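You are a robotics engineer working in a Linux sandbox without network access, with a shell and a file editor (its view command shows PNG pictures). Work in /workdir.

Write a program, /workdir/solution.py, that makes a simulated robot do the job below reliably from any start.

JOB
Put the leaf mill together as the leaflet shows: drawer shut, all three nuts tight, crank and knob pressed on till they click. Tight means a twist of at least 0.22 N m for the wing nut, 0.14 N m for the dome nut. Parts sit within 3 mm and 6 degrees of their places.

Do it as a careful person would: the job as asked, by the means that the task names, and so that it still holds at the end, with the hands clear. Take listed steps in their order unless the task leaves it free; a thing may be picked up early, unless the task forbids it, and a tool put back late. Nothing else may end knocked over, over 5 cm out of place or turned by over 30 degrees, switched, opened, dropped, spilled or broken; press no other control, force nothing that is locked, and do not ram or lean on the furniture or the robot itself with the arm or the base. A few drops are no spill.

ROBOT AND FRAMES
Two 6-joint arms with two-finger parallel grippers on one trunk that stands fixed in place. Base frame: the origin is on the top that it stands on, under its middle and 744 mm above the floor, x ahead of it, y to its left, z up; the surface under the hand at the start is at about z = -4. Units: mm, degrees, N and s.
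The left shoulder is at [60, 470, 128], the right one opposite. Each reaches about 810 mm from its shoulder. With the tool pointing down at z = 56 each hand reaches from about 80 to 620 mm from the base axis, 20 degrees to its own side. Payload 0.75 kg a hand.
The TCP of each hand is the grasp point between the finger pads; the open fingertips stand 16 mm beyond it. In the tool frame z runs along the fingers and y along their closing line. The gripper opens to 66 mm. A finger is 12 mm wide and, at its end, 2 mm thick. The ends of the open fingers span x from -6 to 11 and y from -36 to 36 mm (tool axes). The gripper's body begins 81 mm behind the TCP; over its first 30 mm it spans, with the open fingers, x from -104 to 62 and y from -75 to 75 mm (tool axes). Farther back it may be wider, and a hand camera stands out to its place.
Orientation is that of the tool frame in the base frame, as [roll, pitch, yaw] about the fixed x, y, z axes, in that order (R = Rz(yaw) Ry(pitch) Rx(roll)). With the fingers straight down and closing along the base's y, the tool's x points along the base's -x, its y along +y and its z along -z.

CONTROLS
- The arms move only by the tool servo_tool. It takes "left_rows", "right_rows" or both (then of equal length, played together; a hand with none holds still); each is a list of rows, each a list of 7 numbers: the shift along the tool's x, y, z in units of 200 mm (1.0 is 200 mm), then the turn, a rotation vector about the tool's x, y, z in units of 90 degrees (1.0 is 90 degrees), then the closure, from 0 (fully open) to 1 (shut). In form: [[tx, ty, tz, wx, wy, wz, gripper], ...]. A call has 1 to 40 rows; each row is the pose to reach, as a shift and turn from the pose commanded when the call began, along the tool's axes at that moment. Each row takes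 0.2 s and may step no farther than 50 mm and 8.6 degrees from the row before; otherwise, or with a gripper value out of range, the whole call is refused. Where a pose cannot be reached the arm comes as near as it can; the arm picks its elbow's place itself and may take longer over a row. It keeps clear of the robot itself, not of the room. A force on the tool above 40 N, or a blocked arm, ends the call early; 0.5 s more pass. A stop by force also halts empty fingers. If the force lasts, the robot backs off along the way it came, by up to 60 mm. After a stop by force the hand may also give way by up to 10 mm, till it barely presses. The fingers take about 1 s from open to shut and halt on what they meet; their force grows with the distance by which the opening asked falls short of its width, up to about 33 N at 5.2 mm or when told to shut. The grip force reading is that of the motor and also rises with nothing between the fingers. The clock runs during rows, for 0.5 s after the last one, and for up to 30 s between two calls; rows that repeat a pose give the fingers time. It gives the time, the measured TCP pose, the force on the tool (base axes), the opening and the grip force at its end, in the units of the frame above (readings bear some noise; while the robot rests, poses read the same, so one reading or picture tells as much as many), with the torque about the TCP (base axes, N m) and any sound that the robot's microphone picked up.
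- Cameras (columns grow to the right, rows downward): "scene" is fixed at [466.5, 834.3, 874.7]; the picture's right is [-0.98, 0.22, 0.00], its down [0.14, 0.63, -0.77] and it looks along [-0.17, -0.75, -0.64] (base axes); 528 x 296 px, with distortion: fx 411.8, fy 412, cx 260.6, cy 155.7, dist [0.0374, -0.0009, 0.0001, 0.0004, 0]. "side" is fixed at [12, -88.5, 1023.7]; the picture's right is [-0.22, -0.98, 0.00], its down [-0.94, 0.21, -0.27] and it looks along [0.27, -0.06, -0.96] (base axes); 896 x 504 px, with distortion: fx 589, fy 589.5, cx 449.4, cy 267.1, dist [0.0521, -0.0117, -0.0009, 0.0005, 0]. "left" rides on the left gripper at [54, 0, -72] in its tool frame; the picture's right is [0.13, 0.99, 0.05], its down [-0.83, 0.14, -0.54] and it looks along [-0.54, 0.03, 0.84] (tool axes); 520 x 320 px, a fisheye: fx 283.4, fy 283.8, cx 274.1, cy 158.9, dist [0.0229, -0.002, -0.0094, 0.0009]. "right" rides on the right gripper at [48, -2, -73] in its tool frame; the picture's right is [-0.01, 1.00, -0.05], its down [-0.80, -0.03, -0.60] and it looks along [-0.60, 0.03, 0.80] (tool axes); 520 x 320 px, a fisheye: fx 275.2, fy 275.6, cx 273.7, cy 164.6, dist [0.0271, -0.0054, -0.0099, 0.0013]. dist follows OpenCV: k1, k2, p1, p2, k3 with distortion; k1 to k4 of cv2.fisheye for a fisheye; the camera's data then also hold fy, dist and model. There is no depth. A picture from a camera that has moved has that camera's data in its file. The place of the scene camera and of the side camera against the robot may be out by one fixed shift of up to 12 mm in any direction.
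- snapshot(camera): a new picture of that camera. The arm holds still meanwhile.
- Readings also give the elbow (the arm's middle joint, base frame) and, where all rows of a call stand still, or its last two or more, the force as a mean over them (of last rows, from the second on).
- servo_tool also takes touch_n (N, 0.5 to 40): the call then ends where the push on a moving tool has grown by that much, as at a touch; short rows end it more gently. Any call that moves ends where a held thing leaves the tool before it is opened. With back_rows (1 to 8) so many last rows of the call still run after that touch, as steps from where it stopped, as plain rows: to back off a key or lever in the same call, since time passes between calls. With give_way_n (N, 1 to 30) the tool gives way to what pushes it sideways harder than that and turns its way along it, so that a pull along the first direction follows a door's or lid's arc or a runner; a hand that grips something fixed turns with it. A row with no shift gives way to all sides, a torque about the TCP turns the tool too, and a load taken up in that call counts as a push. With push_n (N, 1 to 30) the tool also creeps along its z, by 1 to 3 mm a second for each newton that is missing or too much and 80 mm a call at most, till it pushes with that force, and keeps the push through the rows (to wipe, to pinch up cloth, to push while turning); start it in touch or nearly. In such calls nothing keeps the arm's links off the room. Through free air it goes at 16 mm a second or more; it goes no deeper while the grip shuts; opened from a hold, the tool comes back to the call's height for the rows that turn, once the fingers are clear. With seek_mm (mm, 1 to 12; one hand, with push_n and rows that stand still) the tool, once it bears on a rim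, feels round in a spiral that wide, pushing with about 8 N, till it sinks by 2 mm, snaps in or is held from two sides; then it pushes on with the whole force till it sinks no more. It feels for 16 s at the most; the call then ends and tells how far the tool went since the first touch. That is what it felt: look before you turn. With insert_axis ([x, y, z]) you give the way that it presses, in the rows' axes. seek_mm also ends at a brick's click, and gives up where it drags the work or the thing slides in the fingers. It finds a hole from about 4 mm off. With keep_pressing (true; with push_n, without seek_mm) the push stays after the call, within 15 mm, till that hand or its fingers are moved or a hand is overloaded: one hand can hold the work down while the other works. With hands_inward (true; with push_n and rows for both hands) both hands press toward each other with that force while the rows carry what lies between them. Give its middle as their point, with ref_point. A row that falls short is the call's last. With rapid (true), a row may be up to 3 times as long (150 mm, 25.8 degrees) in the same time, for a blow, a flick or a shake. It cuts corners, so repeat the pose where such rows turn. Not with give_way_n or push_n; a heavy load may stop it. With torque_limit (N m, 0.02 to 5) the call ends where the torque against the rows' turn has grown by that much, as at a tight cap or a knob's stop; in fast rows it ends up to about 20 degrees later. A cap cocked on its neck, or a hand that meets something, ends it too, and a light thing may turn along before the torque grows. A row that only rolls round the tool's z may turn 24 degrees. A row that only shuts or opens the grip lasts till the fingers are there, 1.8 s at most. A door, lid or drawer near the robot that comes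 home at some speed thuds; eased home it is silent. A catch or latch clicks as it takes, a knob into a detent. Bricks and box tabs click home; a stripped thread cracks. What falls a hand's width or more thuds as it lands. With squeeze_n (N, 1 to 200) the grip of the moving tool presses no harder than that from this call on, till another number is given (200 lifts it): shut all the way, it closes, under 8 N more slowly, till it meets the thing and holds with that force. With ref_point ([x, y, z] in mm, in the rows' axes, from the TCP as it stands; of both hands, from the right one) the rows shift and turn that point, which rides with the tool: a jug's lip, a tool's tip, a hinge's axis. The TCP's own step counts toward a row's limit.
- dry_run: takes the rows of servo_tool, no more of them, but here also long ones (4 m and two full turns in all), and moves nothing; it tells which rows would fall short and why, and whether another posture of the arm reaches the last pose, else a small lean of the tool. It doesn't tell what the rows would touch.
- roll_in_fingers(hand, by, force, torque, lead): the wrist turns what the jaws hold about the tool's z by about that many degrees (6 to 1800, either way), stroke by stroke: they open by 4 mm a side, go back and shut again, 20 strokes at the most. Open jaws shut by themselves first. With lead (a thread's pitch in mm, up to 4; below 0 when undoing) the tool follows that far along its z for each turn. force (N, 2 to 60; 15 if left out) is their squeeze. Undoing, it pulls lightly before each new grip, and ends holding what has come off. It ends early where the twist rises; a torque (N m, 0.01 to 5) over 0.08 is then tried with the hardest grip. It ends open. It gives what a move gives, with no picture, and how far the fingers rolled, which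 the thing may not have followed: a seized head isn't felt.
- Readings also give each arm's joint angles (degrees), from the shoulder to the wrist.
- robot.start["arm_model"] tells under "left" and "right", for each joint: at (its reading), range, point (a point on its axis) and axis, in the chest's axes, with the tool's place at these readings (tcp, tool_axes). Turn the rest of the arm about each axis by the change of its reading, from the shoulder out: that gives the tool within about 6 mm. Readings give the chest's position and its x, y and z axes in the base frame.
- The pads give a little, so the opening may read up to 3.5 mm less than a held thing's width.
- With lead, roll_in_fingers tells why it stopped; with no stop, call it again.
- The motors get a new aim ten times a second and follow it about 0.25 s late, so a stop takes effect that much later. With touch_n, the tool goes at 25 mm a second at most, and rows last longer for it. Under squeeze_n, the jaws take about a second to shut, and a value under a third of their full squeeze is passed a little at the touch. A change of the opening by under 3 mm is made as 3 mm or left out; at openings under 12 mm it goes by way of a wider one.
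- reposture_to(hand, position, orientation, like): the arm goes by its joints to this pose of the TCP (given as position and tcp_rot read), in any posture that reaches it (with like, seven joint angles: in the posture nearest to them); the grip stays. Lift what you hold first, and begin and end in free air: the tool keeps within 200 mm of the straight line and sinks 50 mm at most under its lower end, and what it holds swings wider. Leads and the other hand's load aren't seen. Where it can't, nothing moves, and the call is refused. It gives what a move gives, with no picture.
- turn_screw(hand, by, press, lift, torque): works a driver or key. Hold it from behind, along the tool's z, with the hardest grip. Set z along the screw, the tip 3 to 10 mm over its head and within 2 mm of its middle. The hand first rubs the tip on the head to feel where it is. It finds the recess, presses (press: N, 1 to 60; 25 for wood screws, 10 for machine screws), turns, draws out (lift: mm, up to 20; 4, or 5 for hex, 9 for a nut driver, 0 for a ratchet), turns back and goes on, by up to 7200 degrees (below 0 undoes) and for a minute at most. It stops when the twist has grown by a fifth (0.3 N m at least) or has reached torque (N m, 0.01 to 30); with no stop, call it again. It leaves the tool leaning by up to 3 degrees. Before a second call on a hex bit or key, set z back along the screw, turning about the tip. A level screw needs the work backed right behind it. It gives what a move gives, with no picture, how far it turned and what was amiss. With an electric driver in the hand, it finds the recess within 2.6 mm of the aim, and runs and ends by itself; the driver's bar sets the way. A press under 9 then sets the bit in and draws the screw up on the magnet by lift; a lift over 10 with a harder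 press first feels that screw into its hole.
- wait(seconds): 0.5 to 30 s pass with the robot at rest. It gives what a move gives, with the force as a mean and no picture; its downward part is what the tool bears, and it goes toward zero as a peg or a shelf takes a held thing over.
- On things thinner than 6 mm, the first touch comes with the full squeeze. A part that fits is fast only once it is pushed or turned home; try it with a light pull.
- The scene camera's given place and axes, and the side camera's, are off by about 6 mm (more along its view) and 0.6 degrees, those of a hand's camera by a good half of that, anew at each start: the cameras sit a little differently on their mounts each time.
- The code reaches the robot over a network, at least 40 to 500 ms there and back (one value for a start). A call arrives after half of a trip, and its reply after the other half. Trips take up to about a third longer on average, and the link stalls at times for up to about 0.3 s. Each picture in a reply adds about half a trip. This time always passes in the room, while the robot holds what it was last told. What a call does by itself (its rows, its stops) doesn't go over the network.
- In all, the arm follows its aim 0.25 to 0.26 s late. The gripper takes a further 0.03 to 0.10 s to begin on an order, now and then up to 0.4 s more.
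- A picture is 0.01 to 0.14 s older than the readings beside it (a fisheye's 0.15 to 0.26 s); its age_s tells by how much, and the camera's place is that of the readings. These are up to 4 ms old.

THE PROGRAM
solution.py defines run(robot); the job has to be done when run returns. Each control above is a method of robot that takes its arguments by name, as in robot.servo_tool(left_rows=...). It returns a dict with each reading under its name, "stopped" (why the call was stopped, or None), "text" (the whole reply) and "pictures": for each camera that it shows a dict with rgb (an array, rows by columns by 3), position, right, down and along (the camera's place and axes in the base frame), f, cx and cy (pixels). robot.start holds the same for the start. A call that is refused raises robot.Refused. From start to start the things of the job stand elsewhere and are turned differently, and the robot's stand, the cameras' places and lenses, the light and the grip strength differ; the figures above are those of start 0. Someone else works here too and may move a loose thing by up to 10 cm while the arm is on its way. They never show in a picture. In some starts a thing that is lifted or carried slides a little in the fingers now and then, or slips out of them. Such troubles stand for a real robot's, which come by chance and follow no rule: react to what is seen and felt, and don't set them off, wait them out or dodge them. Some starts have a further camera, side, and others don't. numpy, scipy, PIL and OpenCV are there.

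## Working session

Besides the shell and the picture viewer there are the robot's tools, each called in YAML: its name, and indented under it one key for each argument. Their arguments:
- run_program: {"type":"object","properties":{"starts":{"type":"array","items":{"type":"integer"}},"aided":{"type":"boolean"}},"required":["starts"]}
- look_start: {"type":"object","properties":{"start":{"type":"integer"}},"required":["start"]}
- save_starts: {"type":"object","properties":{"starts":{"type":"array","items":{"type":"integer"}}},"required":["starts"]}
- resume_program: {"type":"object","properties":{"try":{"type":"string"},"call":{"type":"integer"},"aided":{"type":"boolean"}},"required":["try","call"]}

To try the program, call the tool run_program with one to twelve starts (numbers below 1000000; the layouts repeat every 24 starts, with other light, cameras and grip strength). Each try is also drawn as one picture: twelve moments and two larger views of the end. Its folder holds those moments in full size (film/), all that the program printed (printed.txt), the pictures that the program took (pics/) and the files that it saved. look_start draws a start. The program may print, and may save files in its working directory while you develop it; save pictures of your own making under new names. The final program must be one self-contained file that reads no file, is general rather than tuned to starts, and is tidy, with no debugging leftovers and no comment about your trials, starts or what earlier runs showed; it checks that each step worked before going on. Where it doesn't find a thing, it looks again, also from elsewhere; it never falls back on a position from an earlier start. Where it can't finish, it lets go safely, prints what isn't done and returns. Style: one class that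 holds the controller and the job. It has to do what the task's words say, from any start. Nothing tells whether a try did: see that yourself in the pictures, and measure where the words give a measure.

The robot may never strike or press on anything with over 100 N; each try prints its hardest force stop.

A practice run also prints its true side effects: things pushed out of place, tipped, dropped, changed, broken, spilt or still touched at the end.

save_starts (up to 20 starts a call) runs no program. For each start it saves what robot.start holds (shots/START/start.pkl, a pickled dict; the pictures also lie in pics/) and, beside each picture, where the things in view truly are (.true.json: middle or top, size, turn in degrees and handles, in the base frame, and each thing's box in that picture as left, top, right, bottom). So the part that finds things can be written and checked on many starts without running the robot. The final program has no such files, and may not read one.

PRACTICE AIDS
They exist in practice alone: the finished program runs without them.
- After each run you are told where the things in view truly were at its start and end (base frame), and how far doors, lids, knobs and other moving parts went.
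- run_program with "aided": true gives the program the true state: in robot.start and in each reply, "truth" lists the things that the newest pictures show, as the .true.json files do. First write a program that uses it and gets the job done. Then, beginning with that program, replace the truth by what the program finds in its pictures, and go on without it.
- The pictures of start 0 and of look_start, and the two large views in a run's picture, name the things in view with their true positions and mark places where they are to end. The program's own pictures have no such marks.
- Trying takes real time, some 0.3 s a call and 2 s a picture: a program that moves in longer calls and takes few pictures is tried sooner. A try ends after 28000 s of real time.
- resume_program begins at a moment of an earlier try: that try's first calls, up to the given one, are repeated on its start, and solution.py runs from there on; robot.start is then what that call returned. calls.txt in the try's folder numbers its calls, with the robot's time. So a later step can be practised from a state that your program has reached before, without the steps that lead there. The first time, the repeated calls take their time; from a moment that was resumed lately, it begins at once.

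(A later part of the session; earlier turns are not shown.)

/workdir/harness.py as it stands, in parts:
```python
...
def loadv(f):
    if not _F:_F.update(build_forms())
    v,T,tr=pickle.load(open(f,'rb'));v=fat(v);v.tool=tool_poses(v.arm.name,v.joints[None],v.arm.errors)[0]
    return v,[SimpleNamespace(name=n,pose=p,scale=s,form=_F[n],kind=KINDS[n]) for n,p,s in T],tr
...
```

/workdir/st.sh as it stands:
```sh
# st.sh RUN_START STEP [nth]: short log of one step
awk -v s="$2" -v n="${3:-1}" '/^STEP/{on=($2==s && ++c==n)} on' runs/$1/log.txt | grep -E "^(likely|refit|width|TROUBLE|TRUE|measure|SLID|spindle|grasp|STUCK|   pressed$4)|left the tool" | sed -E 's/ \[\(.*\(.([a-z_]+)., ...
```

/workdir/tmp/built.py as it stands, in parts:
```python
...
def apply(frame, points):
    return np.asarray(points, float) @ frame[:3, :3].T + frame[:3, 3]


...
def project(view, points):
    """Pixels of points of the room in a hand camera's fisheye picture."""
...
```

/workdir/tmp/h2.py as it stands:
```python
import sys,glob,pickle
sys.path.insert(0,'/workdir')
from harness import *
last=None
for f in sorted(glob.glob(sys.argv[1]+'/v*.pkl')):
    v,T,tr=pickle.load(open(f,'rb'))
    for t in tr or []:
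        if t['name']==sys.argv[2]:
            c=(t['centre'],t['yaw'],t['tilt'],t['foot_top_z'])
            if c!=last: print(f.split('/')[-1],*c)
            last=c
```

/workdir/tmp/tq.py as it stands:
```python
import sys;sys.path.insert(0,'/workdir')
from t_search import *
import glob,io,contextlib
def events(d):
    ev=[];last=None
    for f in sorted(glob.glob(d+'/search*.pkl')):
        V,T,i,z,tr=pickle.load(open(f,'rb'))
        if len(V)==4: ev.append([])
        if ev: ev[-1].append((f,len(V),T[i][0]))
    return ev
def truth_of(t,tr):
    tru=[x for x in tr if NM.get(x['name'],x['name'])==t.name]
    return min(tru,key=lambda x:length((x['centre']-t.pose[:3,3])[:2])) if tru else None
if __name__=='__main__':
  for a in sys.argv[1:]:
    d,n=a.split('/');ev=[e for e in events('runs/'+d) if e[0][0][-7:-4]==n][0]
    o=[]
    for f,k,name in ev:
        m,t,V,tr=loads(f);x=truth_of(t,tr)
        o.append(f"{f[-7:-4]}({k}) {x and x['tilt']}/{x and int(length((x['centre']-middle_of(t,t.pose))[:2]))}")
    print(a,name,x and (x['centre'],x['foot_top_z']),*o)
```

View /workdir/tmp/a.png

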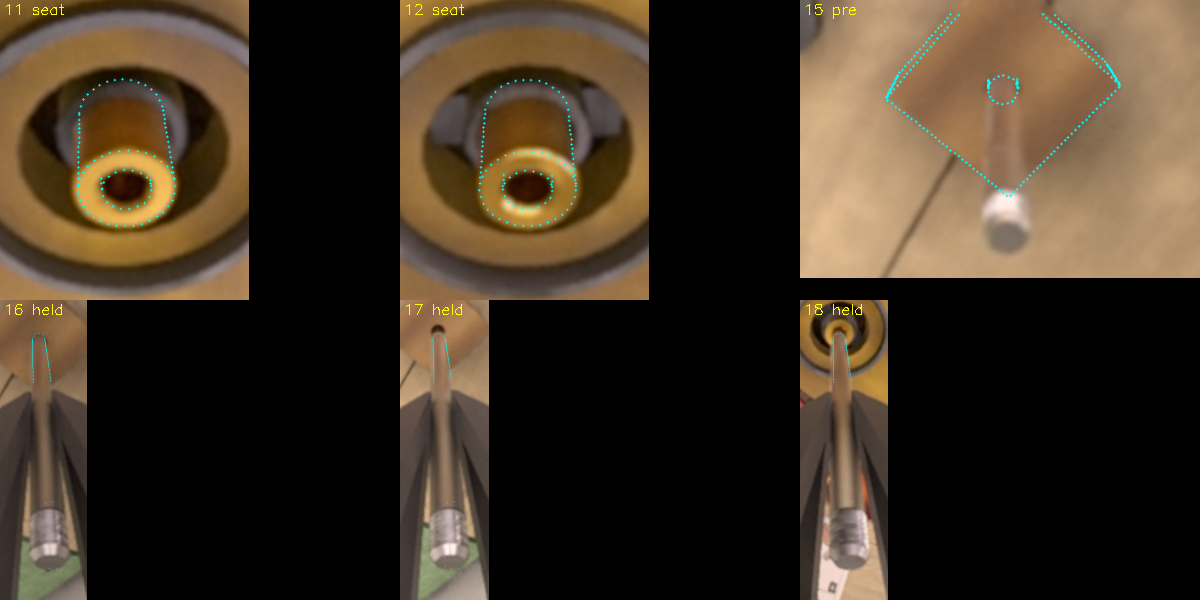

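```bash
cd /workdir && sed -n 80,100p harness.py; cat tmp/shv.py; bash st.sh 050_start92 spindle 1 '|   off' | grep -v "^grasp\|TRUE foot" | awk '/^STUCK/{s=$3} /TRUE spindle/{t=$0} /off/{print s, $0, "|", t}' | sed -n '1,200p' | awk 'NR<=12 || NR%6==0' | cut -c1-120;  bash st.sh 050_start92 spindle 1 | grep -v "^grasp\|TRUE\|STUCK"
```

```text
    v,T,tr=pickle.load(open(f,'rb'));v=fat(v);v.tool=tool_poses(v.arm.name,v.joints[None],v.arm.errors)[0]
    return v,[SimpleNamespace(name=n,pose=p,scale=s,form=_F[n],kind=KINDS[n]) for n,p,s in T],tr
def fresh(m):
    for s,n in zip(m.steps,STEPS): vars(s).update({k:v for k,v in vars(n).items() if k not in('thing','tries','snug')})
import sys;sys.path.insert(0,'/workdir');sys.path.insert(0,'/workdir/tmp')
from tq import *
ims=[]
for a in sys.argv[1:]:
    d,n=a.split('/');m,t,V,tr=loads(f'runs/{d}/search{n}.pkl');x=truth_of(t,tr)
    for v in (V+V)[:4]:
        im=v.rgb.copy();p=project(v,np.array([x['centre']],float))[0];cv2.circle(im,tuple(int(q) for q in p),14,(255,0,255),1);ims.append(cv2.resize(im,(390,240),interpolation=cv2.INTER_AREA))
cv2.imwrite('tmp/a.png',np.vstack([np.hstack(ims[i:i+4]) for i in range(0,len(ims),4)])[...,::-1])
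  off [-0.2 -0.1 1.5] z 79.4 | TRUE spindle [529, -402, 80] -109 2 [2, 158] mill z [ 4.64 149.3 ]
  off [1.1 1.3 3.9] z 76.6 | TRUE spindle [321, -95, 161] -46 0 [83, 239] mill z [ 79.75 224.41]
1  off [ 0.4 -0.2 0.2] z 79.1 | TRUE spindle [322, -94, 158] -46 1 [80, 236] mill z [ 76.97 221.63]
1  off [1.3 1.4 3.7] z 76.4 | TRUE spindle [321, -95, 161] -45 0 [83, 239] mill z [ 79.75 224.41]
2  off [-0 -0.6 0.8] z 79.5 | TRUE spindle [321, -95, 158] -45 1 [80, 236] mill z [ 76.97 221.63]
2  off [1.4 1.7 3.4] z 76.2 | TRUE spindle [321, -95, 161] -45 1 [83, 239] mill z [ 79.75 224.41]
3  off [0.1 1.9 0.8] z 79.2 | TRUE spindle [322, -94, 158] -45 2 [79, 236] mill z [ 76.04 221.63]
3  off [0.1 1.7 3.3] z 76.1 | TRUE spindle [322, -95, 161] -44 1 [83, 239] mill z [ 79.75 224.41]
4  off [ 1.3 0.1 -2.4] z 76.2 | TRUE spindle [322, -95, 157] -44 0 [79, 236] mill z [ 76.04 221.63]
4  off [1.1 1.5 2.9] z 75.7 | TRUE spindle [321, -95, 158] -44 0 [79, 236] mill z [ 76.04 221.63]
5  off [-1.1 0.8 -0.6] z 77.5 | TRUE spindle [321, -94, 157] -44 1 [79, 235] mill z [ 76.04 220.7 ]
5  off [0.7 1.4 2.7] z 75.5 | TRUE spindle [321, -93, 159] -43 1 [81, 237] mill z [ 77.89 222.55]
8  off [0.1 1.6 2.4] z 75.2 | TRUE spindle [321, -95, 159] -43 1 [81, 237] mill z [ 77.89 222.55]
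11  off [-0.2 0.5 2.4] z 75.2 | TRUE spindle [321, -96, 157] -41 0 [79, 235] mill z [ 76.04 220.7 ]
1  off [ 0.5 1.7 -0.6] z 76.4 | TRUE spindle [323, -92, 156] -41 2 [78, 234] mill z [ 75.11 219.77]
4  off [ 1.1 -0.9 0.5] z 77.1 | TRUE spindle [322, -95, 156] -41 1 [78, 234] mill z [ 75.11 219.77]
7  off [ 1 -1.2 -2.3] z 74.1 | TRUE spindle [321, -96, 156] -41 1 [78, 234] mill z [ 75.11 219.77]
10  off [-0.8 -1.5 -0.5] z 75.6 | TRUE spindle [321, -96, 156] -41 0 [78, 234] mill z [ 75.11 219.77]
13  off [-0.9 1.6 -0.4] z 75.0 | TRUE spindle [321, -93, 155] -40 1 [77, 233] mill z [ 74.18 218.84]
16  off [-0.4 0.9 -0.1] z 75.4 | TRUE spindle [321, -94, 155] -40 0 [77, 233] mill z [ 74.18 218.84]
19  off [0.3 1.5 1.1] z 76.1 | TRUE spindle [322, -93, 155] -40 1 [77, 233] mill z [ 74.18 218.84]
22  off [0.6 0.3 0.7] z 75.7 | TRUE spindle [322, -95, 155] -40 0 [77, 233] mill z [ 74.18 218.84]
spindle 0.49 tip [-3.22 -3.15] moved [-3.22 -3.15]
refit peg block 0.57 [-0.26 -0.1 0 ]
width spindle 7.4 7.5
spindle 0.34 tip [-1.26 -0.61] moved [-0.66 0.32]
```

```bash
cd /workdir && awk '/^STEP/{on=($2=="spindle")} on' runs/050_start92/log.txt | grep -v "^grasp\|TRUE" | sed -n 24,64p | cut -c1-210; cat src/z1_move.py
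```

```text
  #260 643s r 8  [530.2, -403.0, 129.6] [178.6, 1.2, 177.7] F [0.9, 0.3, -3.3] Tz -0.01 o 7.4 29.7 
      miss [-0.27  0.59 -0.52]
grip spindle 0.35 0.37 0.0 -1.8 [-0.   -1.63 -0.  ] [ 0.55 -0.    0.  ]
  #262 646s r 8  [530.2, -403.2, 148.8] [178.6, 1.1, 177.7] F [0.9, 0.0, -2.3] Tz 0.05 o 7.4 30.0 
      miss [ 0.03 -0.21 -0.82]
grip spindle 0.27 0.36 0.0 2.4 [-0.    0.79  0.01] [-0.46 -0.    0.  ]
  #264 651s r 17  [421.3, -236.0, 168.1] [-180.0, -0.1, -119.3] F [2.8, 2.2, 0.0] Tz -0.04 o 7.4 31.1 
      miss [ 0.7   0.52 -0.6 ]
  #265 656s r 18  [319.8, -91.2, 207.1] [180.0, -0.3, -119.0] F [3.1, 4.0, 0.5] Tz 0.06 o 7.4 29.7 
      miss [-1.16  0.12  0.66]
grip spindle 0.41 0.42 0.0 2.6 [0.  0.8 0. ] [-0.15 -0.    0.  ]
  #267 658s r 6  [321.6, -92.7, 198.0] [180.0, -0.4, -119.1] F [1.4, 3.0, 0.5] Tz -0.05 o 7.4 29.9 
      miss [ 0.2  -1.11  1.27]
  #268 660s r 3  [322.2, -92.4, 194.1] [-180.0, -0.3, -119.1] F [0.1, -0.2, -1.0] Tz 0.02 o 7.4 30.1 
      miss [ 0.8  -0.81 -2.63]
  #269 661s r 3  [321.1, -92.1, 195.7] [-179.9, -0.4, -119.1] F [-0.4, 0.0, -2.3] Tz 0.02 o 7.4 30.2 
      miss [-0.3  -0.52 -1.03]
  #270 662s r 3  [321.6, -91.4, 197.3] [-179.9, -0.2, -119.1] F [-1.7, -2.8, -1.3] Tz -0.02 o 7.4 30.0 
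      miss [0.2  0.19 0.57]
  #271 665s r 7 {'touch_n': 14} [321.2, -91.6, 190.6] [-179.9, -0.3, -119.1] F [1.2, 2.5, 0.1] Tz -0.02 o 7.4 30.0 
   off [-0.2 -0.1  1.5] z 79.4
  #273 667s r 6 {'touch_n': 14} [322.2, -90.8, 187.6] [-179.9, 0.1, -119.1] F [1.8, 2.1, 5.7] Tz -0.01 o 7.4 29.5 
   off [1.1 1.3 3.9] z 76.6
STUCK spindle 1
  #275 670s r 5 {'touch_n': 14} [321.4, -92.0, 190.3] [-179.9, -0.3, -119.1] F [0.2, 0.8, -2.3] Tz -0.03 o 7.4 29.6 
   off [ 0.4 -0.2  0.2] z 79.1
  #277 672s r 3  [321.0, -92.0, 188.9] [-179.8, -0.1, -119.1] F [2.6, 4.1, -0.9] Tz -0.03 o 7.4 30.0 
      miss [ 0.   -0.04 -1.19]
  #278 674s r 6 {'touch_n': 14} [321.6, -91.3, 187.4] [-179.8, 0.3, -119.1] F [0.4, 1.4, 8.7] Tz -0.03 o 7.4 30.1 
   off [1.3 1.4 3.7] z 76.4
STUCK spindle 2
  #280 677s r 5 {'touch_n': 14} [321.3, -91.2, 190.7] [-179.8, -0.3, -119.2] F [-2.7, -2.8, -2.7] Tz -0.02 o 7.4 30.5 
   off [-0.  -0.6  0.8] z 79.5
  #282 679s r 3  [321.5, -90.9, 190.7] [-179.8, -0.2, -119.2] F [0.4, 0.4, -0.2] Tz 0.01 o 7.4 29.8 
      miss [ 0.03 -0.08  0.82]
  #283 681s r 6 {'touch_n': 14} [322.2, -89.9, 187.1] [-179.8, 0.3, -119.2] F [1.4, 1.7, 9.9] Tz 0.0 o 7.4 30.3 
   off [1.4 1.7 3.4] z 76.2
STUCK spindle 3
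  #285 684s r 5 {'touch_n': 14} [321.9, -91.1, 190.4] [-180.0, 0.1, -119.2] F [1.0, 1.7, -1.8] Tz 0.01 o 7.4 29.6 
   off [0.1 1.9 0.8] z 79.2
  #287 685s r 3  [321.3, -92.1, 189.1] [-180.0, -0.3, -119.1] F [1.8, 2.1, 0.6] Tz -0.01 o 7.4 30.2 


# ---------------------------------------------------------------- the robot and the job

class Trouble(Exception):
    """A step didn't work out."""


class Lost(Trouble):
    """A part isn't where it should be."""

    def __init__(self, thing):
        super().__init__(f"the {thing.name} isn't where it was")
        self.thing = thing


class MillBuilder:
    """Drives both arms, keeps track of the parts and puts the mill together."""

    def __init__(self, robot):
        self.robot, self.things, self.clicked, self.findings = robot, [], False, []
        self.steps = [SimpleNamespace(**vars(step)) for step in STEPS]
        self.table, self.scale, self.mill, self.forms = -5.0, 1.0, None, build_forms()
        self.right, self.left = self.arms = [SimpleNamespace(
            name=name, errors=0 * ERROR_SPREAD, closure=0.0, load=None, grip=None, slipped=False, busy=False, mounts=[])
            for name in SIDES]
        self.note(robot.start)
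        for arm in self.arms:
            self.lose_aim(arm)

    # ------------------------------------------------------------ moving

    def note(self, reply):
        """Takes over the readings of a reply."""
        for arm in self.arms:
            axes = Rotation.from_euler("xyz", reply[f"{arm.name}_tcp_rot"], degrees=True).as_matrix()
            arm.read = pose(reply[f"{arm.name}_position"], axes)
            arm.joints = joints_at(arm.name, arm.read)
            arm.tool = tool_poses(arm.name, arm.joints[None], arm.errors)[0]
            arm.opening, arm.force = reply[f"{arm.name}_opening"], np.array(reply[f"{arm.name}_ft_force"])
            arm.torque = np.array(reply[f"{arm.name}_wrist_torque"])
        heard = reply.get("text", "").partition("heard:")[2]
        self.clicked |= "snap" in heard or "click" in heard
        return reply

    def lose_aim(self, arm):
        """Estimates the commanded pose after the robot has changed it by itself."""
        torques = joint_torques(arm.name, arm.joints, -arm.force, 0 * EZ)
        arm.aim, arm.landings = read_pose(arm.name, arm.joints + joint_lag(arm.joints, np.zeros(6)) + torques * JOINT_GIVE), 0

    @staticmethod
    def rows(arm, aims):
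        rows, twist = [], 0 * EZ
        for move in inverse(arm.aim) @ aims:
            short = turn_of(move[:3, :3])
            twist = min(short, short - 360 * unit(short), key=lambda way: length(way - twist))
            rows.append(np.r_[move[:3, 3] / 200, twist / 90, arm.closure].tolist())
        return {f"{arm.name}_rows": rows}

    def command(self, arm, aims, **options):
        """Plays commanded poses as rows. The reply tells under "cut" whether they were cut short."""
        for first in range(0, len(aims), 20):
            reply = self.note(self.robot.servo_tool(**self.rows(arm, aims[first:first + 20]), **options))
            reply["cut"] = bool(reply["stopped"]) or "now the measured one" in reply["text"]
            arm.slipped |= "left the tool" in reply["text"]
            if reply["cut"]:
                self.lose_aim(arm)
                break
            arm.aim = aims[:first + 20][-1]
        return reply

    def follow(self, arm, path, push=None, **options):
        """Leads the joints' readings along a path, each aimed ahead by its lag. In free air, the
        landing corrects what is known of the commanded pose. In touch, push is the force to build up."""
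        aims, last, way = [arm.aim], arm.joints, np.zeros(6)
        for count, joints in enumerate(path, 1):
            way, last = np.clip(way + (joints - last) / 0.08, -1, 1), joints
            pressed = 0 if push is None else JOINT_GIVE * joint_torques(arm.name, joints, push * count / len(path), PAD)
            pressed /= max(1, length((read_pose(arm.name, joints + pressed) - read_pose(arm.name, joints))[:3, 3]) / 48)
            lag = joint_lag(joints, np.clip(way + pressed / 0.15, -1, 1)) + pressed
            aims += line(aims[-1], read_pose(arm.name, joints + lag), 48, 8.3)
        reply = self.command(arm, aims[1:] + aims[-1:] * 2, **options)
        miss = inverse(read_pose(arm.name, last)) @ arm.read
        astray = length(miss[:3, 3]) > (8 if push is None else 15) and length(arm.force) < 8
        if (push is None or astray) and not reply["cut"]:
            arm.landings = 0 if astray else arm.landings + 1
            gain = 1 if astray else max(0.3, 1 / arm.landings) * min(1, (2 + 8 / arm.landings) / length(miss[:3, 3]))
            arm.aim = arm.aim @ pose(miss[:3, 3] * gain, turn(turn_of(miss[:3, :3]) * gain))
            print("      miss", arm.read[:3, :3] @ miss[:3, 3]) #D
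        return reply

    def glide(self, arm, goal, step=10.0, **options):
        """Moves the tool along a straight line, by step mm a row."""
        path = joints_for(arm, line(arm.tool, goal, step, max(2, step / 3), ease=True))
        if leeway(path).min() < min(0, leeway(arm.joints)) - 3:
            raise Trouble("a pose is out of reach")
        return self.follow(arm, path, **options)

    def settle(self, arm, goal, within=0.6):
        """Brings the tool to a pose in free air, trying again where it lands off."""
        for _ in range(5):
            if self.glide(arm, goal, 6)["stopped"]:
                raise Trouble("the hand met something")
            if length((goal[:3, 3] - arm.tool[:3, 3]) * [1, 1, 0.4]) < within:
                return
            if arm.force[2] > 10 and arm.tool[2, 3] > goal[2, 3] + 3:
                raise Trouble("the hand came down on something")
        if length((goal - arm.tool)[:3, 3]) > 8:
            raise Trouble("the hand doesn't get to its place")

    def swing(self, arm, goal):
        """Goes to a pose by the joints, without regard to what stands on the table."""
        if self.follow(arm, joint_path(arm, arm.joints, joints_for(arm, [goal])[0]))["stopped"]:
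            raise Trouble("the hand met something")

    def room(self, left_out=None, *more):
        """A measure of how far points in the tool frame stay from everything, at many tool poses."""
        skins = [apply(thing.pose, thing.form.skin * thing.scale) for thing in self.things if thing is not left_out]
        tree = cKDTree(np.vstack([*skins, *more]), balanced_tree=False)

        def clearance(tools, points, most=25.0):
            placed = points @ np.swapaxes(tools[..., :3, :3], -1, -2) + tools[..., None, :3, 3]
            around = np.minimum(off_leaflet(apply(inverse(self.mill.pose), placed)), off_neighbour(placed))
            return np.minimum(np.minimum(tree.query(placed, distance_upper_bound=most)[0], around).min(-1), most)

        return clearance

    @staticmethod
    def cramping(arm, tools):
        """By how many mm the hand comes nearer to the robot's own body than is surely allowed."""
        points = HAND_BODY @ np.swapaxes(tools[..., :2, :3], -1, -2) + tools[..., None, :2, 3]
        return np.maximum(0, np.maximum(130 - length(points - shoulder(arm.name)[:2]), 80 - length(points)).max(-1))

    def is_allowed(self, arm, tool):
        """Whether the robot lets the hand go that near to its own body."""
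        nearer = shifted(tool, 5 * unit((shoulder(arm.name) - tool[:3, 3]) * [1, 1, 0]))
        joints = joints_for(arm, [shifted(nearer, EZ * height) for height in (100, 50, 0)])
        path = [read_pose(arm.name, angles) for angles in (*np.linspace(arm.joints, joints[0], 4)[1:], *joints[1:])]
        short_rows = self.robot.dry_run(**self.rows(arm, path))["text"].partition("(")[0]
        return str(len(path)) not in short_rows

    @staticmethod
    def moving_points(arm):
        """Points on a hand and on its load, in the tool frame."""
        if not arm.load:
            return hand_points(arm.opening)
        skin = arm.load.form.skin * arm.load.scale
        return np.vstack([hand_points(arm.opening), apply(arm.grip, skin[::1 + len(skin) // 500])])

    def travel(self, arm, goal):
        """Goes up, across and down to a pose, as high as is needed to clear everything. Midway, where the
        arm is fast and strays most, it needs more room."""
        points, clearance, ends = self.moving_points(arm), self.room(arm.load), np.array([arm.tool, goal])
        wanted, best = min(18.0, clearance(ends, points).min() + 8), None
        for height in ends[:, 2, 3].max() + np.arange(0, 260, 15):
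            tops = within_reach(arm, shifted(ends, np.outer(height - ends[:, 2, 3], EZ)))
            rise, fall = (np.unwrap(joints_for(arm, [start, *line(start, end, 25, 7, ease=True)])[::way], axis=0, period=360)[::way]
                          for start, end, way in ((arm.tool, tops[0], 1), (tops[1], goal, -1)))
            across = np.array(joint_path(arm, rise[-1], fall[0]))
            tools = tool_poses(arm.name, np.linspace(across[0], across[-1], 2 * len(across)), arm.errors)
            floor = self.table + 75 * (self.cramping(arm, tools) > 0)
            need = np.interp(length(tools[:, None, :3, 3] - tools[[0, -1], :3, 3]).min(1), (0, 70), (1, 28 / max(wanted, 8)))
            room = min((clearance(tools, points, 29) / need).min(), (points @ tools[:, 2, :3].T + tools[:, 2, 3] - floor).min())
            room += 3 * min(0, 2 + leeway(np.vstack([rise, fall])).min())
            if best is None or room > best[0]:
                best = room, np.clip(np.vstack([rise[1:], across, fall[1:]]), *JOINT_RANGE + [[-1], [1]])
            if room >= wanted:
                break
        if best[0] < 3:
            raise Trouble("there is no free way")
        if self.follow(arm, best[1])["stopped"]:
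            raise Trouble("the hand was stopped on its way")

    def off_mill(self, places):
        """How far places lie beside the mill."""
        return (np.abs(apply(inverse(self.mill.pose), places)[..., :2]) - np.multiply((58, 105), self.scale)).max(-1)

    def carry(self, arm, goal):
        """Takes the load to a pose over the mill. It stays low till it is near, so that it can't fall far."""
        start, end = ((frame @ arm.grip)[:3, 3] for frame in (arm.tool, goal))
        places = np.linspace(start, [*end[:2], start[2]], 20) + EZ * 20
        tools = shifted(goal, places - end)
        joints = joints_for(arm, [*tools, goal])
        free = (self.off_mill(places) > 35 + arm.load.form.radius) & (self.cramping(arm, tools) == 0)
        free &= (leeway(joints[:-1]) > 2) & (np.abs(joints[:-1, 5] - joints[-1, 5]) < 120)
        free &= self.room(arm.load)(tools, self.moving_points(arm)) > 15
        for tool in (*tools[free][-1:], goal):
            self.travel(arm, tool)
            self.check_load(arm)

    def open_to(self, arm, opening, **options):
        """Sets the fingers, with the arm at rest."""
        arm.closure = float(np.clip(1 - opening / 66, 0, 1))
        return self.command(arm, [arm.aim] * 2, **options)

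    def park(self, arm):
        if length((arm.tool - PARKED[arm.name])[:3, 3]) > 30 and not arm.busy:
            self.travel(arm, PARKED[arm.name])

    def make_way_for(self, arm):
        self.park(self.left if arm is self.right else self.right)
```

```bash
cd /workdir && bash st.sh 050_start92 foot | grep -v ^grasp; python tmp/h2.py runs/050_start92 'foot bearing' | head -20;  python tmp/h2.py runs/050_start92 'spindle' | tail -22; ls runs/050_start92/v0[12]*.png | tr '\n' ' '
```

```text
refit foot bearing 0.77 [-0.04 -0.36 0 ]
width foot bearing 17.7 18.1
 pressed 5 [-0.2 0.2 0.1]
 pressed 10 [-0.5 0 -0.1]
 pressed 8 11.2 [-0.6 -0 -0.1]
 pressed 15 18.3 [-0.5 -0.1 -0.1]
 pressed 21 24.1 [-0.5 -0 -0.1]
 pressed 26 30.6 [-0.5 -0.1 -0.2]
 pressed 30 29.1 [-0.6 -0.2 -0.2]
 pressed 33 39.1 [-0.5 -0.2 -0.2]
measure foot bearing 0.47 0.48 [ 0.57 0.18 58.86] 44.9 tilt 2.3
      2 TRUE foot bearing [321, -95, 74] -144 0 [61, 86] mill z [59.35 82.53]
v001_pre.pkl [134.0, -184.0, 10.0] -114.0 0 [-3.0, 23.0]
v009_held.pkl [134.0, -184.0, 30.0] -114.0 0 [18.0, 43.0]
v010_held.pkl [322.0, -96.0, 96.0] -145.0 1 [83.0, 108.0]
v011_seat.pkl [321.0, -95.0, 74.0] -144.0 0 [61.0, 86.0]
v021_feed.pkl [321.0, -95.0, 76.0] -143.0 1 [64.0, 89.0]
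v022_feed.pkl [321.0, -95.0, 74.0] -143.0 0 [61.0, 86.0]
v023_feed.pkl [320.0, -95.0, 77.0] -143.0 0 [64.0, 90.0]
v024_feed.pkl [321.0, -95.0, 74.0] -143.0 0 [61.0, 86.0]
v025_feed.pkl [321.0, -95.0, 77.0] -143.0 1 [64.0, 90.0]
v026_feed.pkl [321.0, -95.0, 74.0] -142.0 0 [61.0, 86.0]
v028_feed.pkl [320.0, -95.0, 74.0] -142.0 0 [61.0, 86.0]
v029_feed.pkl [321.0, -95.0, 76.0] -142.0 0 [63.0, 88.0]
v030_feed.pkl [321.0, -95.0, 74.0] -142.0 0 [61.0, 86.0]
v031_feed.pkl [320.0, -95.0, 76.0] -141.0 2 [63.0, 89.0]
v032_feed.pkl [321.0, -95.0, 74.0] -141.0 0 [61.0, 86.0]
v033_feed.pkl [321.0, -94.0, 75.0] -141.0 0 [63.0, 88.0]
v034_feed.pkl [321.0, -95.0, 74.0] -141.0 0 [61.0, 86.0]
v035_feed.pkl [321.0, -95.0, 76.0] -141.0 0 [63.0, 89.0]
v036_feed.pkl [321.0, -95.0, 74.0] -141.0 0 [61.0, 86.0]
v037_feed.pkl [320.0, -95.0, 76.0] -141.0 1 [63.0, 89.0]
v082_feed.pkl [321.0, -94.0, 156.0] -40.0 1 [78.0, 234.0]
v083_feed.pkl [322.0, -93.0, 155.0] -40.0 1 [77.0, 233.0]
v084_feed.pkl [321.0, -95.0, 159.0] -40.0 1 [81.0, 237.0]
v085_feed.pkl [321.0, -96.0, 155.0] -40.0 0 [77.0, 233.0]
v086_feed.pkl [321.0, -95.0, 157.0] -40.0 0 [79.0, 235.0]
v087_feed.pkl [321.0, -94.0, 155.0] -40.0 1 [77.0, 233.0]
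v088_feed.pkl [322.0, -95.0, 157.0] -40.0 1 [79.0, 235.0]
v089_feed.pkl [322.0, -95.0, 155.0] -40.0 0 [77.0, 233.0]
v090_feed.pkl [321.0, -96.0, 158.0] -40.0 0 [80.0, 236.0]
v091_feed.pkl [321.0, -95.0, 155.0] -40.0 0 [77.0, 233.0]
v100_feed.pkl [321.0, -96.0, 155.0] -40.0 0 [77.0, 233.0]
v101_feed.pkl [321.0, -95.0, 155.0] -40.0 0 [77.0, 233.0]
v102_feed.pkl [321.0, -96.0, 155.0] -40.0 1 [77.0, 233.0]
v104_feed.pkl [321.0, -95.0, 155.0] -40.0 0 [77.0, 233.0]
v108_feed.pkl [321.0, -94.0, 155.0] -41.0 0 [77.0, 233.0]
v109_seat.pkl [321.0, -95.0, 155.0] -41.0 0 [77.0, 233.0]
v140_seat.pkl [322.0, -95.0, 155.0] -41.0 1 [77.0, 233.0]
v189_seat.pkl [322.0, -95.0, 155.0] -41.0 1 [76.0, 233.0]
v203_seat.pkl [320.0, -96.0, 153.0] -43.0 2 [75.0, 231.0]
v205_seat.pkl [319.0, -95.0, 152.0] -42.0 2 [74.0, 230.0]
v207_seat.pkl [320.0, -96.0, 152.0] -40.0 2 [74.0, 230.0]
v211_seat.pkl [321.0, -96.0, 150.0] -41.0 1 [72.0, 228.0]
runs/050_start92/v010_held.png runs/050_start92/v011_seat.png runs/050_start92/v012_seat.png runs/050_start92/v013_spin.png runs/050_start92/v014_spin.png runs/050_start92/v015_pre.png runs/050_start92/v016_held.png runs/050_start92/v017_held.png runs/050_start92/v018_held.png runs/050_start92/v019_feed.png runs/050_start92/v020_feed.png runs/050_start92/v021_feed.png runs/050_start92/v022_feed.png runs/050_start92/v023_feed.png runs/050_start92/v024_feed.png runs/050_start92/v025_feed.png runs/050_start92/v026_feed.png runs/050_start92/v027_feed.png runs/050_start92/v028_feed.png runs/050_start92/v029_feed.png 
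```

```bash
cd /workdir && cat > tmp/spst.py <<'E'
import re,glob
for f in sorted(glob.glob('runs/0[2-5]*/log.txt')):
    t=open(f).read()
    m=re.search(r'^base .* ([\d.]+) [\d.]+$',t,re.M)
    s=re.search(r'^STEP spindle.*?(?=^STEP|\Z)',t,re.M|re.S)
    if not s: continue
    s=s.group(0)
    st=re.findall(r'z ([\d.]+)\n(?:TRUE.*\n)*STUCK spindle',s)
    pr=re.findall(r'pressed 5 \[(.*?)\]',s)
    w=re.findall(r'width spindle ([\d.]+)',s)
    print(f[5:-8],m and m.group(1)[:5],w[:1],len(st),' '.join(st[:10]),'|',[p.split()[-1] for p in pr])
E
python tmp/spst.py; tail -5 runs/050_start92/log.txt | cut -c1-200; grep "TRUE spindle" runs/050_start92/log.txt | tail -3; grep -c . runs/048_start92/calls.txt
```

```text
044_start50 0.996 ['6.7'] 0  | []
044_start52 1.035 ['6.8'] 0  | []
044_start53 0.980 ['6.6'] 0  | []
044_start54 0.993 ['6.7'] 0  | []
045_start55 0.994 ['6.5'] 0  | []
045_start56 0.947 ['6.3'] 0  | []
045_start57 1.040 ['7.0'] 0  | []
045_start58 0.972 ['6.5'] 0  | ['0.6']
045_start59 0.979 ['6.5'] 0  | ['1.']
045_start60 1.084 ['7.4'] 0  | ['1.2']
045_start61 1.004 ['6.7'] 0  | ['1.5']
045_start62 0.987 ['6.4'] 0  | ['0.8']
046_start63 1.015 ['6.7'] 0  | ['1.1']
046_start64 1.078 ['7.3'] 2 64.9 64.5 | ['0.9']
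046_start79 0.991 ['6.5'] 0  | []
046_start80 0.948 ['6.1'] 5 83.6 83.6 83.6 83.4 83.3 | ['1.5']
046_start81 1.039 ['7.0'] 0  | ['0.4']
046_start82 0.975 ['6.3'] 0  | ['1.2']
046_start85 1.003 ['6.7'] 0  | ['1.']
046_start86 0.988 ['6.3'] 0  | ['1.1']
050_start90 0.948 ['6.1'] 0  | ['0.6']
050_start91 1.045 ['7.0'] 0  | ['1.4']
050_start92 1.078 ['7.4'] 36 76.6 76.4 76.2 76.1 75.7 75.5 75.3 75.4 75.2 75.2 | []
050_start93 0.945 ['6.2'] 0  | ['1.1']
050_start94 0.969 ['6.5'] 13 82.5 82.1 82.1 82.2 81.9 82.1 82.1 82.1 81.9 31.7 | ['-6.3']
050_start95 1.009 ['6.9'] 0  | ['0.9']
   off [ 2.9 -1.2  0.3] z 199.2
  #2166 4524s r 5  [325.5, -92.4, 230.7] [176.5, -0.9, -89.4] F [2.0, 1.0, -2.5] Tz 0.03 o 21.7 29.7 
      miss [ 1.98 -1.88 -0.19]
  #2167 4526s r 3  [326.0, -91.1, 230.8] [176.7, -0.6, -89.3] F [2.3, 1.0, -2.7] Tz 0.02 o 21.7 29.9 
      miss [ 2.49 -0.58 -0.09]
TRUE spindle [322.0, -95.0, 155.0] -41.0 1 [77.0, 233.0] mill z [ 74.18 218.84]
TRUE spindle [322.0, -95.0, 155.0] -41.0 1 [76.0, 233.0] mill z [ 73.26 218.84]
TRUE spindle [322.0, -95.0, 155.0] -41.0 1 [76.0, 233.0] mill z [ 73.26 218.84]
533
```

```bash
cd /workdir && cat > tmp/zoom.py <<'E'
import sys;sys.path.insert(0,'/workdir')
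from harness import *
ims=[]
for f in sys.argv[1:]:
    v,T,tr=loadv(f);sp=T[0];mill=[t for t in T if t.name=='base'][0]
    c=project(v,apply(mill.pose,np.array([[0,0,82.1]])*mill.scale))[0];x,y=int(c[0]),int(c[1]);k=7;r=28
    im=cv2.resize(np.pad(v.rgb,((r,r),(r,r),(0,0)))[y:y+2*r,x:x+2*r],None,fx=k,fy=k,interpolation=cv2.INTER_CUBIC)
    a=np.radians(np.arange(0,360,20));ring=np.c_[np.cos(a),np.sin(a),0*a]
    for P,col in ((apply(sp.pose,ring*3.5*sp.scale),(0,255,255)),(apply(mill.pose,(ring*4.3+EZ*82.1)*mill.scale),(255,0,255))):
        for p in project(v,P): cv2.circle(im,tuple(int(q) for q in (p-[x-r,y-r]+.5)*k),1,col,-1)
    cv2.putText(im,f[9:22],(3,14),0,.5,(255,255,0));ims.append(im)
while len(ims)%3: ims.append(0*ims[0])
cv2.imwrite('tmp/a.png',np.vstack([np.hstack(ims[i:i+3]) for i in range(0,len(ims),3)])[...,::-1])
E
python tmp/zoom.py runs/050_start92/v011_seat.pkl runs/050_start92/v018_held.pkl runs/050_start92/v019_feed.pkl runs/050_start92/v020_feed.pkl runs/050_start94/v018_held.pkl $(ls runs/050_start93/v018_held.pkl)
```

```text
ls: cannot access 'runs/050_start93/v018_held.pkl': No such file or directory
```

View /workdir/tmp/a.png

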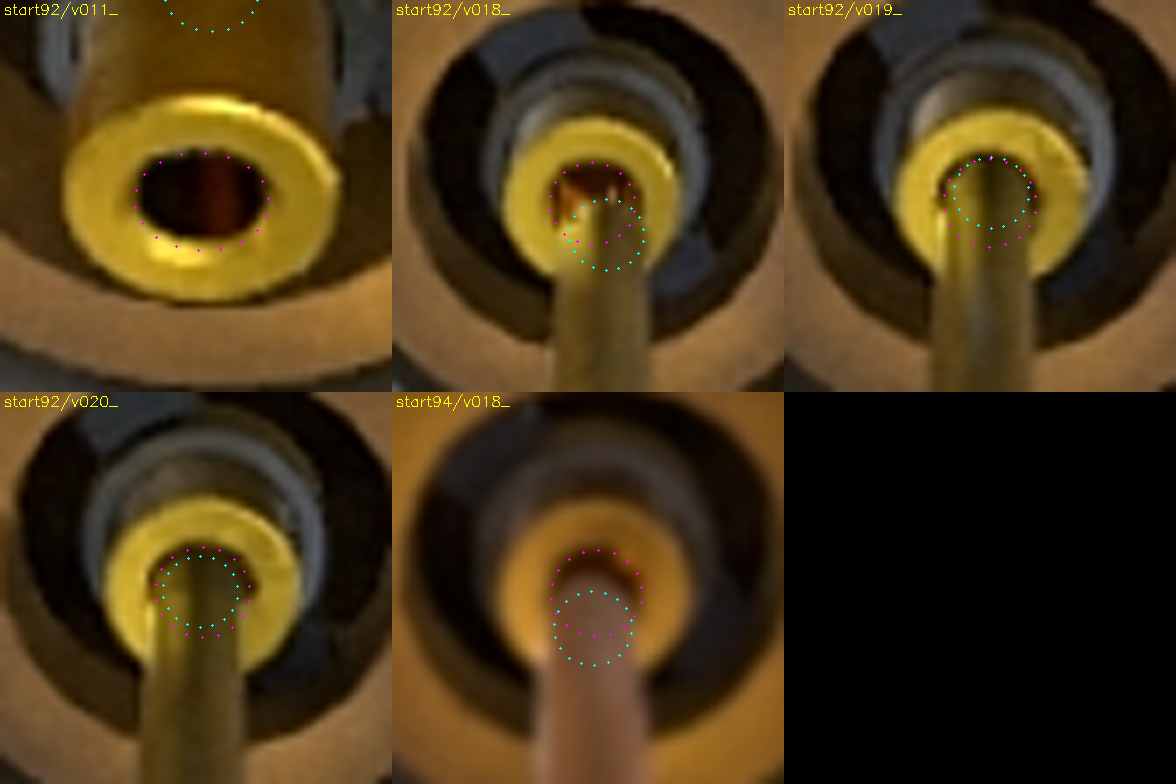

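```bash
cd /workdir && cat src/d_fit.py; cat dev_steps.py; sed -n 140,185p src/e_parts.py
```

```text
# ---------------------------------------------------------------- fitting shapes to pictures

def edge_field(rgb, sigma=0.8):
    """Per pixel: edge strength squared, split by the doubled angle of its normal, and its total."""
    image = cv2.GaussianBlur(rgb.astype(np.float32), (0, 0), sigma)
    level = cv2.blur(image, (9, 9)) + 25
    dx, dy = (cv2.Sobel(image, cv2.CV_32F, *order, scale=1 / 8) / level for order in ((1, 0), (0, 1)))
    mean = np.full((1, 3), 1 / 3, np.float32)
    xx, yy, xy = cv2.transform(dx * dx, mean), cv2.transform(dy * dy, mean), cv2.transform(dx * dy, mean)
    return cv2.merge([xx - yy, 2 * xy, xx + yy])


def edge_response(view, pixels, normals):
    """At pixels (points, places, 2): the strength of edges across the normals, and the same as -1 to 1."""
    field = sample(view.edges, pixels)
    across = field[..., 0] * (normals[:, :1] ** 2 - normals[:, 1:] ** 2) + field[..., 1] * 2 * normals[:, :1] * normals[:, 1:]
    return across, across / (field[..., 2] + FAINT_EDGE ** 2)


FAINT_EDGE = 0.025
RAY_STEPS = np.r_[2.5:20:1.25, 20:120:3]


def hidden_by(thing, frame, points, eye):
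    local, eye = apply(inverse(frame), points) / thing.scale, apply(inverse(frame), eye) / thing.scale
    return is_solid(thing.form, local[:, None] + unit(eye - local)[:, None] * RAY_STEPS[:, None]).any(1)


def seen_edges(thing, frame, view, others=()):
    """Numbers of the shape's points that show as an edge in this view."""
    form = thing.form
    to_eye = apply(inverse(frame), view.pose[:3, 3]) / thing.scale - form.points
    first, second = (np.einsum("ij,ij->i", normal, to_eye) > 0 for normal in (form.first, form.second))
    chosen = np.flatnonzero((first != second) | (first & form.sharp))
    for blocker, where in [(None, None), (thing, frame)] + [(other, other.pose) for other in others]:
        if not len(chosen):
            break
        outward = unit(form.first[chosen] + form.second[chosen])
        points = apply(frame, (form.points[chosen] + 0.8 * outward) * thing.scale)
        if blocker is None:
            chosen = chosen[sample(view.clear, project(view, points)[:, None], cv2.INTER_NEAREST)[:, 0] > 0]
        else:
            chosen = chosen[~hidden_by(blocker, where, points, view.pose[:3, 3])]
    return chosen


def drawn_edges(thing, frame, view, chosen):
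    """Edge points in the room, their pixels, their normals, and the pixels' change per mm."""
    points = apply(frame, thing.form.points[chosen] * thing.scale)
    pixels = project(view, points[:, None] + np.vstack([np.zeros(3), np.eye(3) * 0.1]))
    slope = (pixels[:, 1:] - pixels[:, :1]) * 10
    along = unit(np.einsum("ni,nij->nj", thing.form.along[chosen] @ frame[:3, :3].T, slope))
    return points, pixels[:, 0], along[:, ::-1] * [1, -1], slope


def agreement(thing, frame, views, others=(), moves=np.eye(4)[None]):
    """For each small move of the frame: the share of the shape's edges that the pictures bear out."""
    total, count = np.zeros(len(moves)), 8
    for view in views:
        chosen = seen_edges(thing, frame, view, others)
        chosen = chosen[::1 + len(chosen) * len(moves) // 200000]
        if len(chosen):
            points, _, normals, _ = drawn_edges(thing, frame, view, chosen)
            moved = (points @ moves[:, :3, :3].reshape(-1, 3).T).reshape(len(points), -1, 3) + moves[:, :3, 3]
            total += edge_response(view, project(view, moved), normals)[1].sum(0)
            count += len(chosen)
    return total / count


def flat_grid(reach, step):
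    """Level vectors on a grid, none longer than reach."""
    marks = np.arange(-(reach // step), reach // step + 1) * step
    return np.array([(x, y, 0) for x in marks for y in marks if np.hypot(x, y) <= reach])


def edge_offsets(view, pixels, normals, reach):
    """How far along each normal the nearest clear edge lies, and how clear it is."""
    steps = np.arange(-np.ceil(reach) - 1, np.ceil(reach) + 1.5)
    across, clarity = edge_response(view, pixels[:, None] + normals[:, None] * steps[:, None], normals)
    strength = np.sqrt(np.maximum(across, 0))
    before, here, after = strength[:, :-2], strength[:, 1:-1], strength[:, 2:]
    merit = (here >= before) * (here > after) * clarity[:, 1:-1] * np.sqrt(here) * np.exp(-0.5 * (steps[1:-1] / reach) ** 2)
    at = np.arange(len(pixels)), merit.argmax(1)
    offset = steps[1:-1][at[1]] + 0.5 * (after - before)[at] / np.maximum((2 * here - before - after)[at], 1e-6)
    return np.where(merit[at] > 0, offset, 0), np.where(merit[at] > 0, clarity[:, 1:-1][at], 0)


def fit(thing, frame, views, spread, others=(), reaches=(3, 2, 1.2), about=None, grow=0.0, guess=(0,) * 6):
    """Refines a thing's pose. spread: how far it may shift along and turn about the axes of
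    the frame about (its own by default); grow: by how many percent its size may be changed.
    guess: the shift and turn to begin with. Returns the pose and the share of edges matched."""
    about = frame if about is None else about
    stiffness, change, quality = np.maximum([*spread, grow], 1e-4) ** -2.0, np.append(guess, 0.0), 0.0
    local, scale = inverse(about) @ frame, thing.scale
    frame = about @ pose(change[:3], turn(change[3:6])) @ local
    for reach in reaches:
        seen = [(view, chosen) for view in views if len(chosen := seen_edges(thing, frame, view, others))]
        for _ in range(3 if seen else 0):
            rows = []
            for view, chosen in seen:
                points, pixels, normals, slope = drawn_edges(thing, frame, view, chosen)
                pull = np.einsum("nij,nj->ni", slope, normals)
                swell = np.einsum("ni,ni->n", pull, points - frame[:3, 3]) / 100
                pull, lever = pull @ about[:3, :3], apply(inverse(about), points) - change[:3]
                rows.append(np.c_[pull, np.radians(np.cross(lever, pull)), swell, *edge_offsets(view, pixels, normals, reach)])
            rows = np.vstack(rows)
            slope, offset = rows[:, :7], rows[:, 7]
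            weight = rows[:, 8] / (1 + (offset / reach) ** 2) ** 2
            quality = weight.sum() / (len(weight) + 8)
            change += np.linalg.solve(slope.T * weight @ slope + np.diag(stiffness),
                                      slope.T @ (weight * offset) - stiffness * change)
            frame = about @ pose(change[:3], turn(change[3:6])) @ local
            if grow:
                thing.scale = scale * (1 + change[6] / 100)
    return pose(frame[:3, 3], turn(turn_of(frame[:3, :3]))), quality


def locate(thing, frame, views, spread, others=(), about=None):
    """As fit, but it first searches round the pose, so the thing may be well off it."""
    about = frame if about is None else about
    draws = np.random.default_rng(0).normal(size=(1500, 6)) * np.sign(spread)
    draws[0] = 0
    guesses = draws * spread
    scores = agreement(thing, frame, views, others, about @ pose(guesses[:, :3], turn(guesses[:, 3:])) @ inverse(about))
    best = np.argsort(0.003 * length(draws) ** 2 - scores)[:3]
    fits = [fit(thing, frame, views, spread, others, about=about, guess=guesses[i]) for i in (0, *best)]
    return fits[np.argmax([quality for _, quality in fits] + np.array([0.02, 0, 0, 0]))]
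import sys; sys.path.insert(0,'/workdir')
from harness import *
DROP={}
def run(robot):
    sys.stdout=open('log.txt','w',buffering=1)
    m=Dev(Rob(robot));tag=m.load();fresh(m);t0=time.time();m.robot.m=m
    m.watch={92:('spindle','cone burr')}.get(startno(),())
    names=[];[names.append(s.name+'2'*(s.name in names)) for s in m.steps]
    steps=[('found',lambda:(m.attempt(m.find_things),m.assign_parts()))]
    steps+=[(n,lambda s=s:m.do(s)) for n,s in zip(names,m.steps)]+[('end',lambda:(m.attempt(m.straighten),m.park(m.right),m.park(m.left)))]
    try:
        for n,f in steps[[s[0] for s in steps].index(tag)+1 if tag else 0:]:
            m.robot.drop=int(np.random.default_rng(startno()+len(n)).integers(6,26))+8*(n=='spindle') if n in DROP.get(startno(),()) else None
            print('STEP',n,'cpu',round(time.process_time()),'wall',round(time.time()-t0));f();m.tell(n.strip('2'));m.save(n)
        print('DONE',m.findings)
    except Exception: traceback.print_exc(file=sys.stdout)
    "spindle": kind((0.05, -0.06, -0.17), 0, pinch(7, 85) + pinch(7, 68, -3.6, leans=(45,)) + pinch(7, 68, 3.6, leans=(-45,))
                    + [grasp for tip in (67, 45, 89) for grasp in pinch(7, tip, -1, leans=(90,), gap=5, spare=True)])}


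def step(name, z, y=0.0, stops=(), loose=0, tight=0.0, rim=0.0, period=None):
    """A step of the leaflet: the part's foot goes to y, z in the mill. On the way down it first meets something
    at the first of the stops. The others are heights where it may have caught; it passes the loose ones with room
    to spare. If the last mm are tight, it is pressed home by a rim of that width. period: the turns that are as
    good at the goal."""
    return SimpleNamespace(name=name, y=y, z=z, stops=stops, loose=loose, tight=tight, rim=rim, thing=None, tries=0,
                           snug=False, moved=False, period=KINDS[name].period if period is None else period)


def on_spindle(step):
    return step.y == 0 and step.stops[0] > 190


WING_NUT_TWIST, DOME_NUT_TWIST = 0.42, 0.28  # N m as read, with a margin for the wrist's friction
DOWN_STUD, DOWN_SPINDLE = (STUD_TOP, 120, 115, 110, 105, 100), (207.3, 203, 198, 193, 188)
STEPS = [
    step("drawer", SILL, stops=(SILL + 25,)),
    step("foot bearing", 58.7, stops=(SOCKET_TOP,), tight=4.2, rim=12.7),
    step("spindle", SPINDLE_FOOT, stops=(82.1, 78, 73, 68)),
    step("cone burr", 82.1, stops=(*DOWN_SPINDLE, 183, 178, 173)),
    step("ring burr", DECK, stops=(207.3, 203, 81), loose=2, tight=3, rim=47.7),
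    *[step("spacer", DECK, side * STUD_SPAN, (*DOWN_STUD, 95)) for side in (1, -1)],
    step("clamp plate", 99.5, stops=(207.3, 203, 127, *DOWN_STUD[1:-1]), loose=2),
    *[step("wing nut", 115.9, side * STUD_SPAN, DOWN_STUD[:2], period=0) for side in (1, -1)],
    step("hopper", 100.6, stops=(207.3, 203, 111, 104), loose=2),
    step("bearing bar", 148.9, stops=(199.3, 195, 190, 160, 153)),
    step("flanged bush", 157.8, stops=(*DOWN_SPINDLE, 167), tight=2.5, rim=16),
    step("nylon collar", 172.1, stops=DOWN_SPINDLE),
    step("crank", CRANK_FOOT, stops=DOWN_SPINDLE[:-1], tight=4.5, rim=15.5),
    step("dome nut", 196, stops=DOWN_SPINDLE[:1], tight=7.5),
    step("knob", CRANK_TOP, -CRANK_THROW, (215.5, 211.5), tight=12, period=180)]


def off_neighbour(points):
    """How far points stay from the tall kit on the next workplace to the left."""
    return np.maximum(410 - points[..., 1], points[..., 2] - 270)


def off_leaflet(points):
    """How far points in the mill's frame stay from the leaflet, which leans behind the mill."""
    x, y, z = np.moveaxis(points, -1, 0)
    return np.max([0.88 * (200 + 0.55 * z - x), np.abs(y + 15) - 240, z - 290], axis=0)
```

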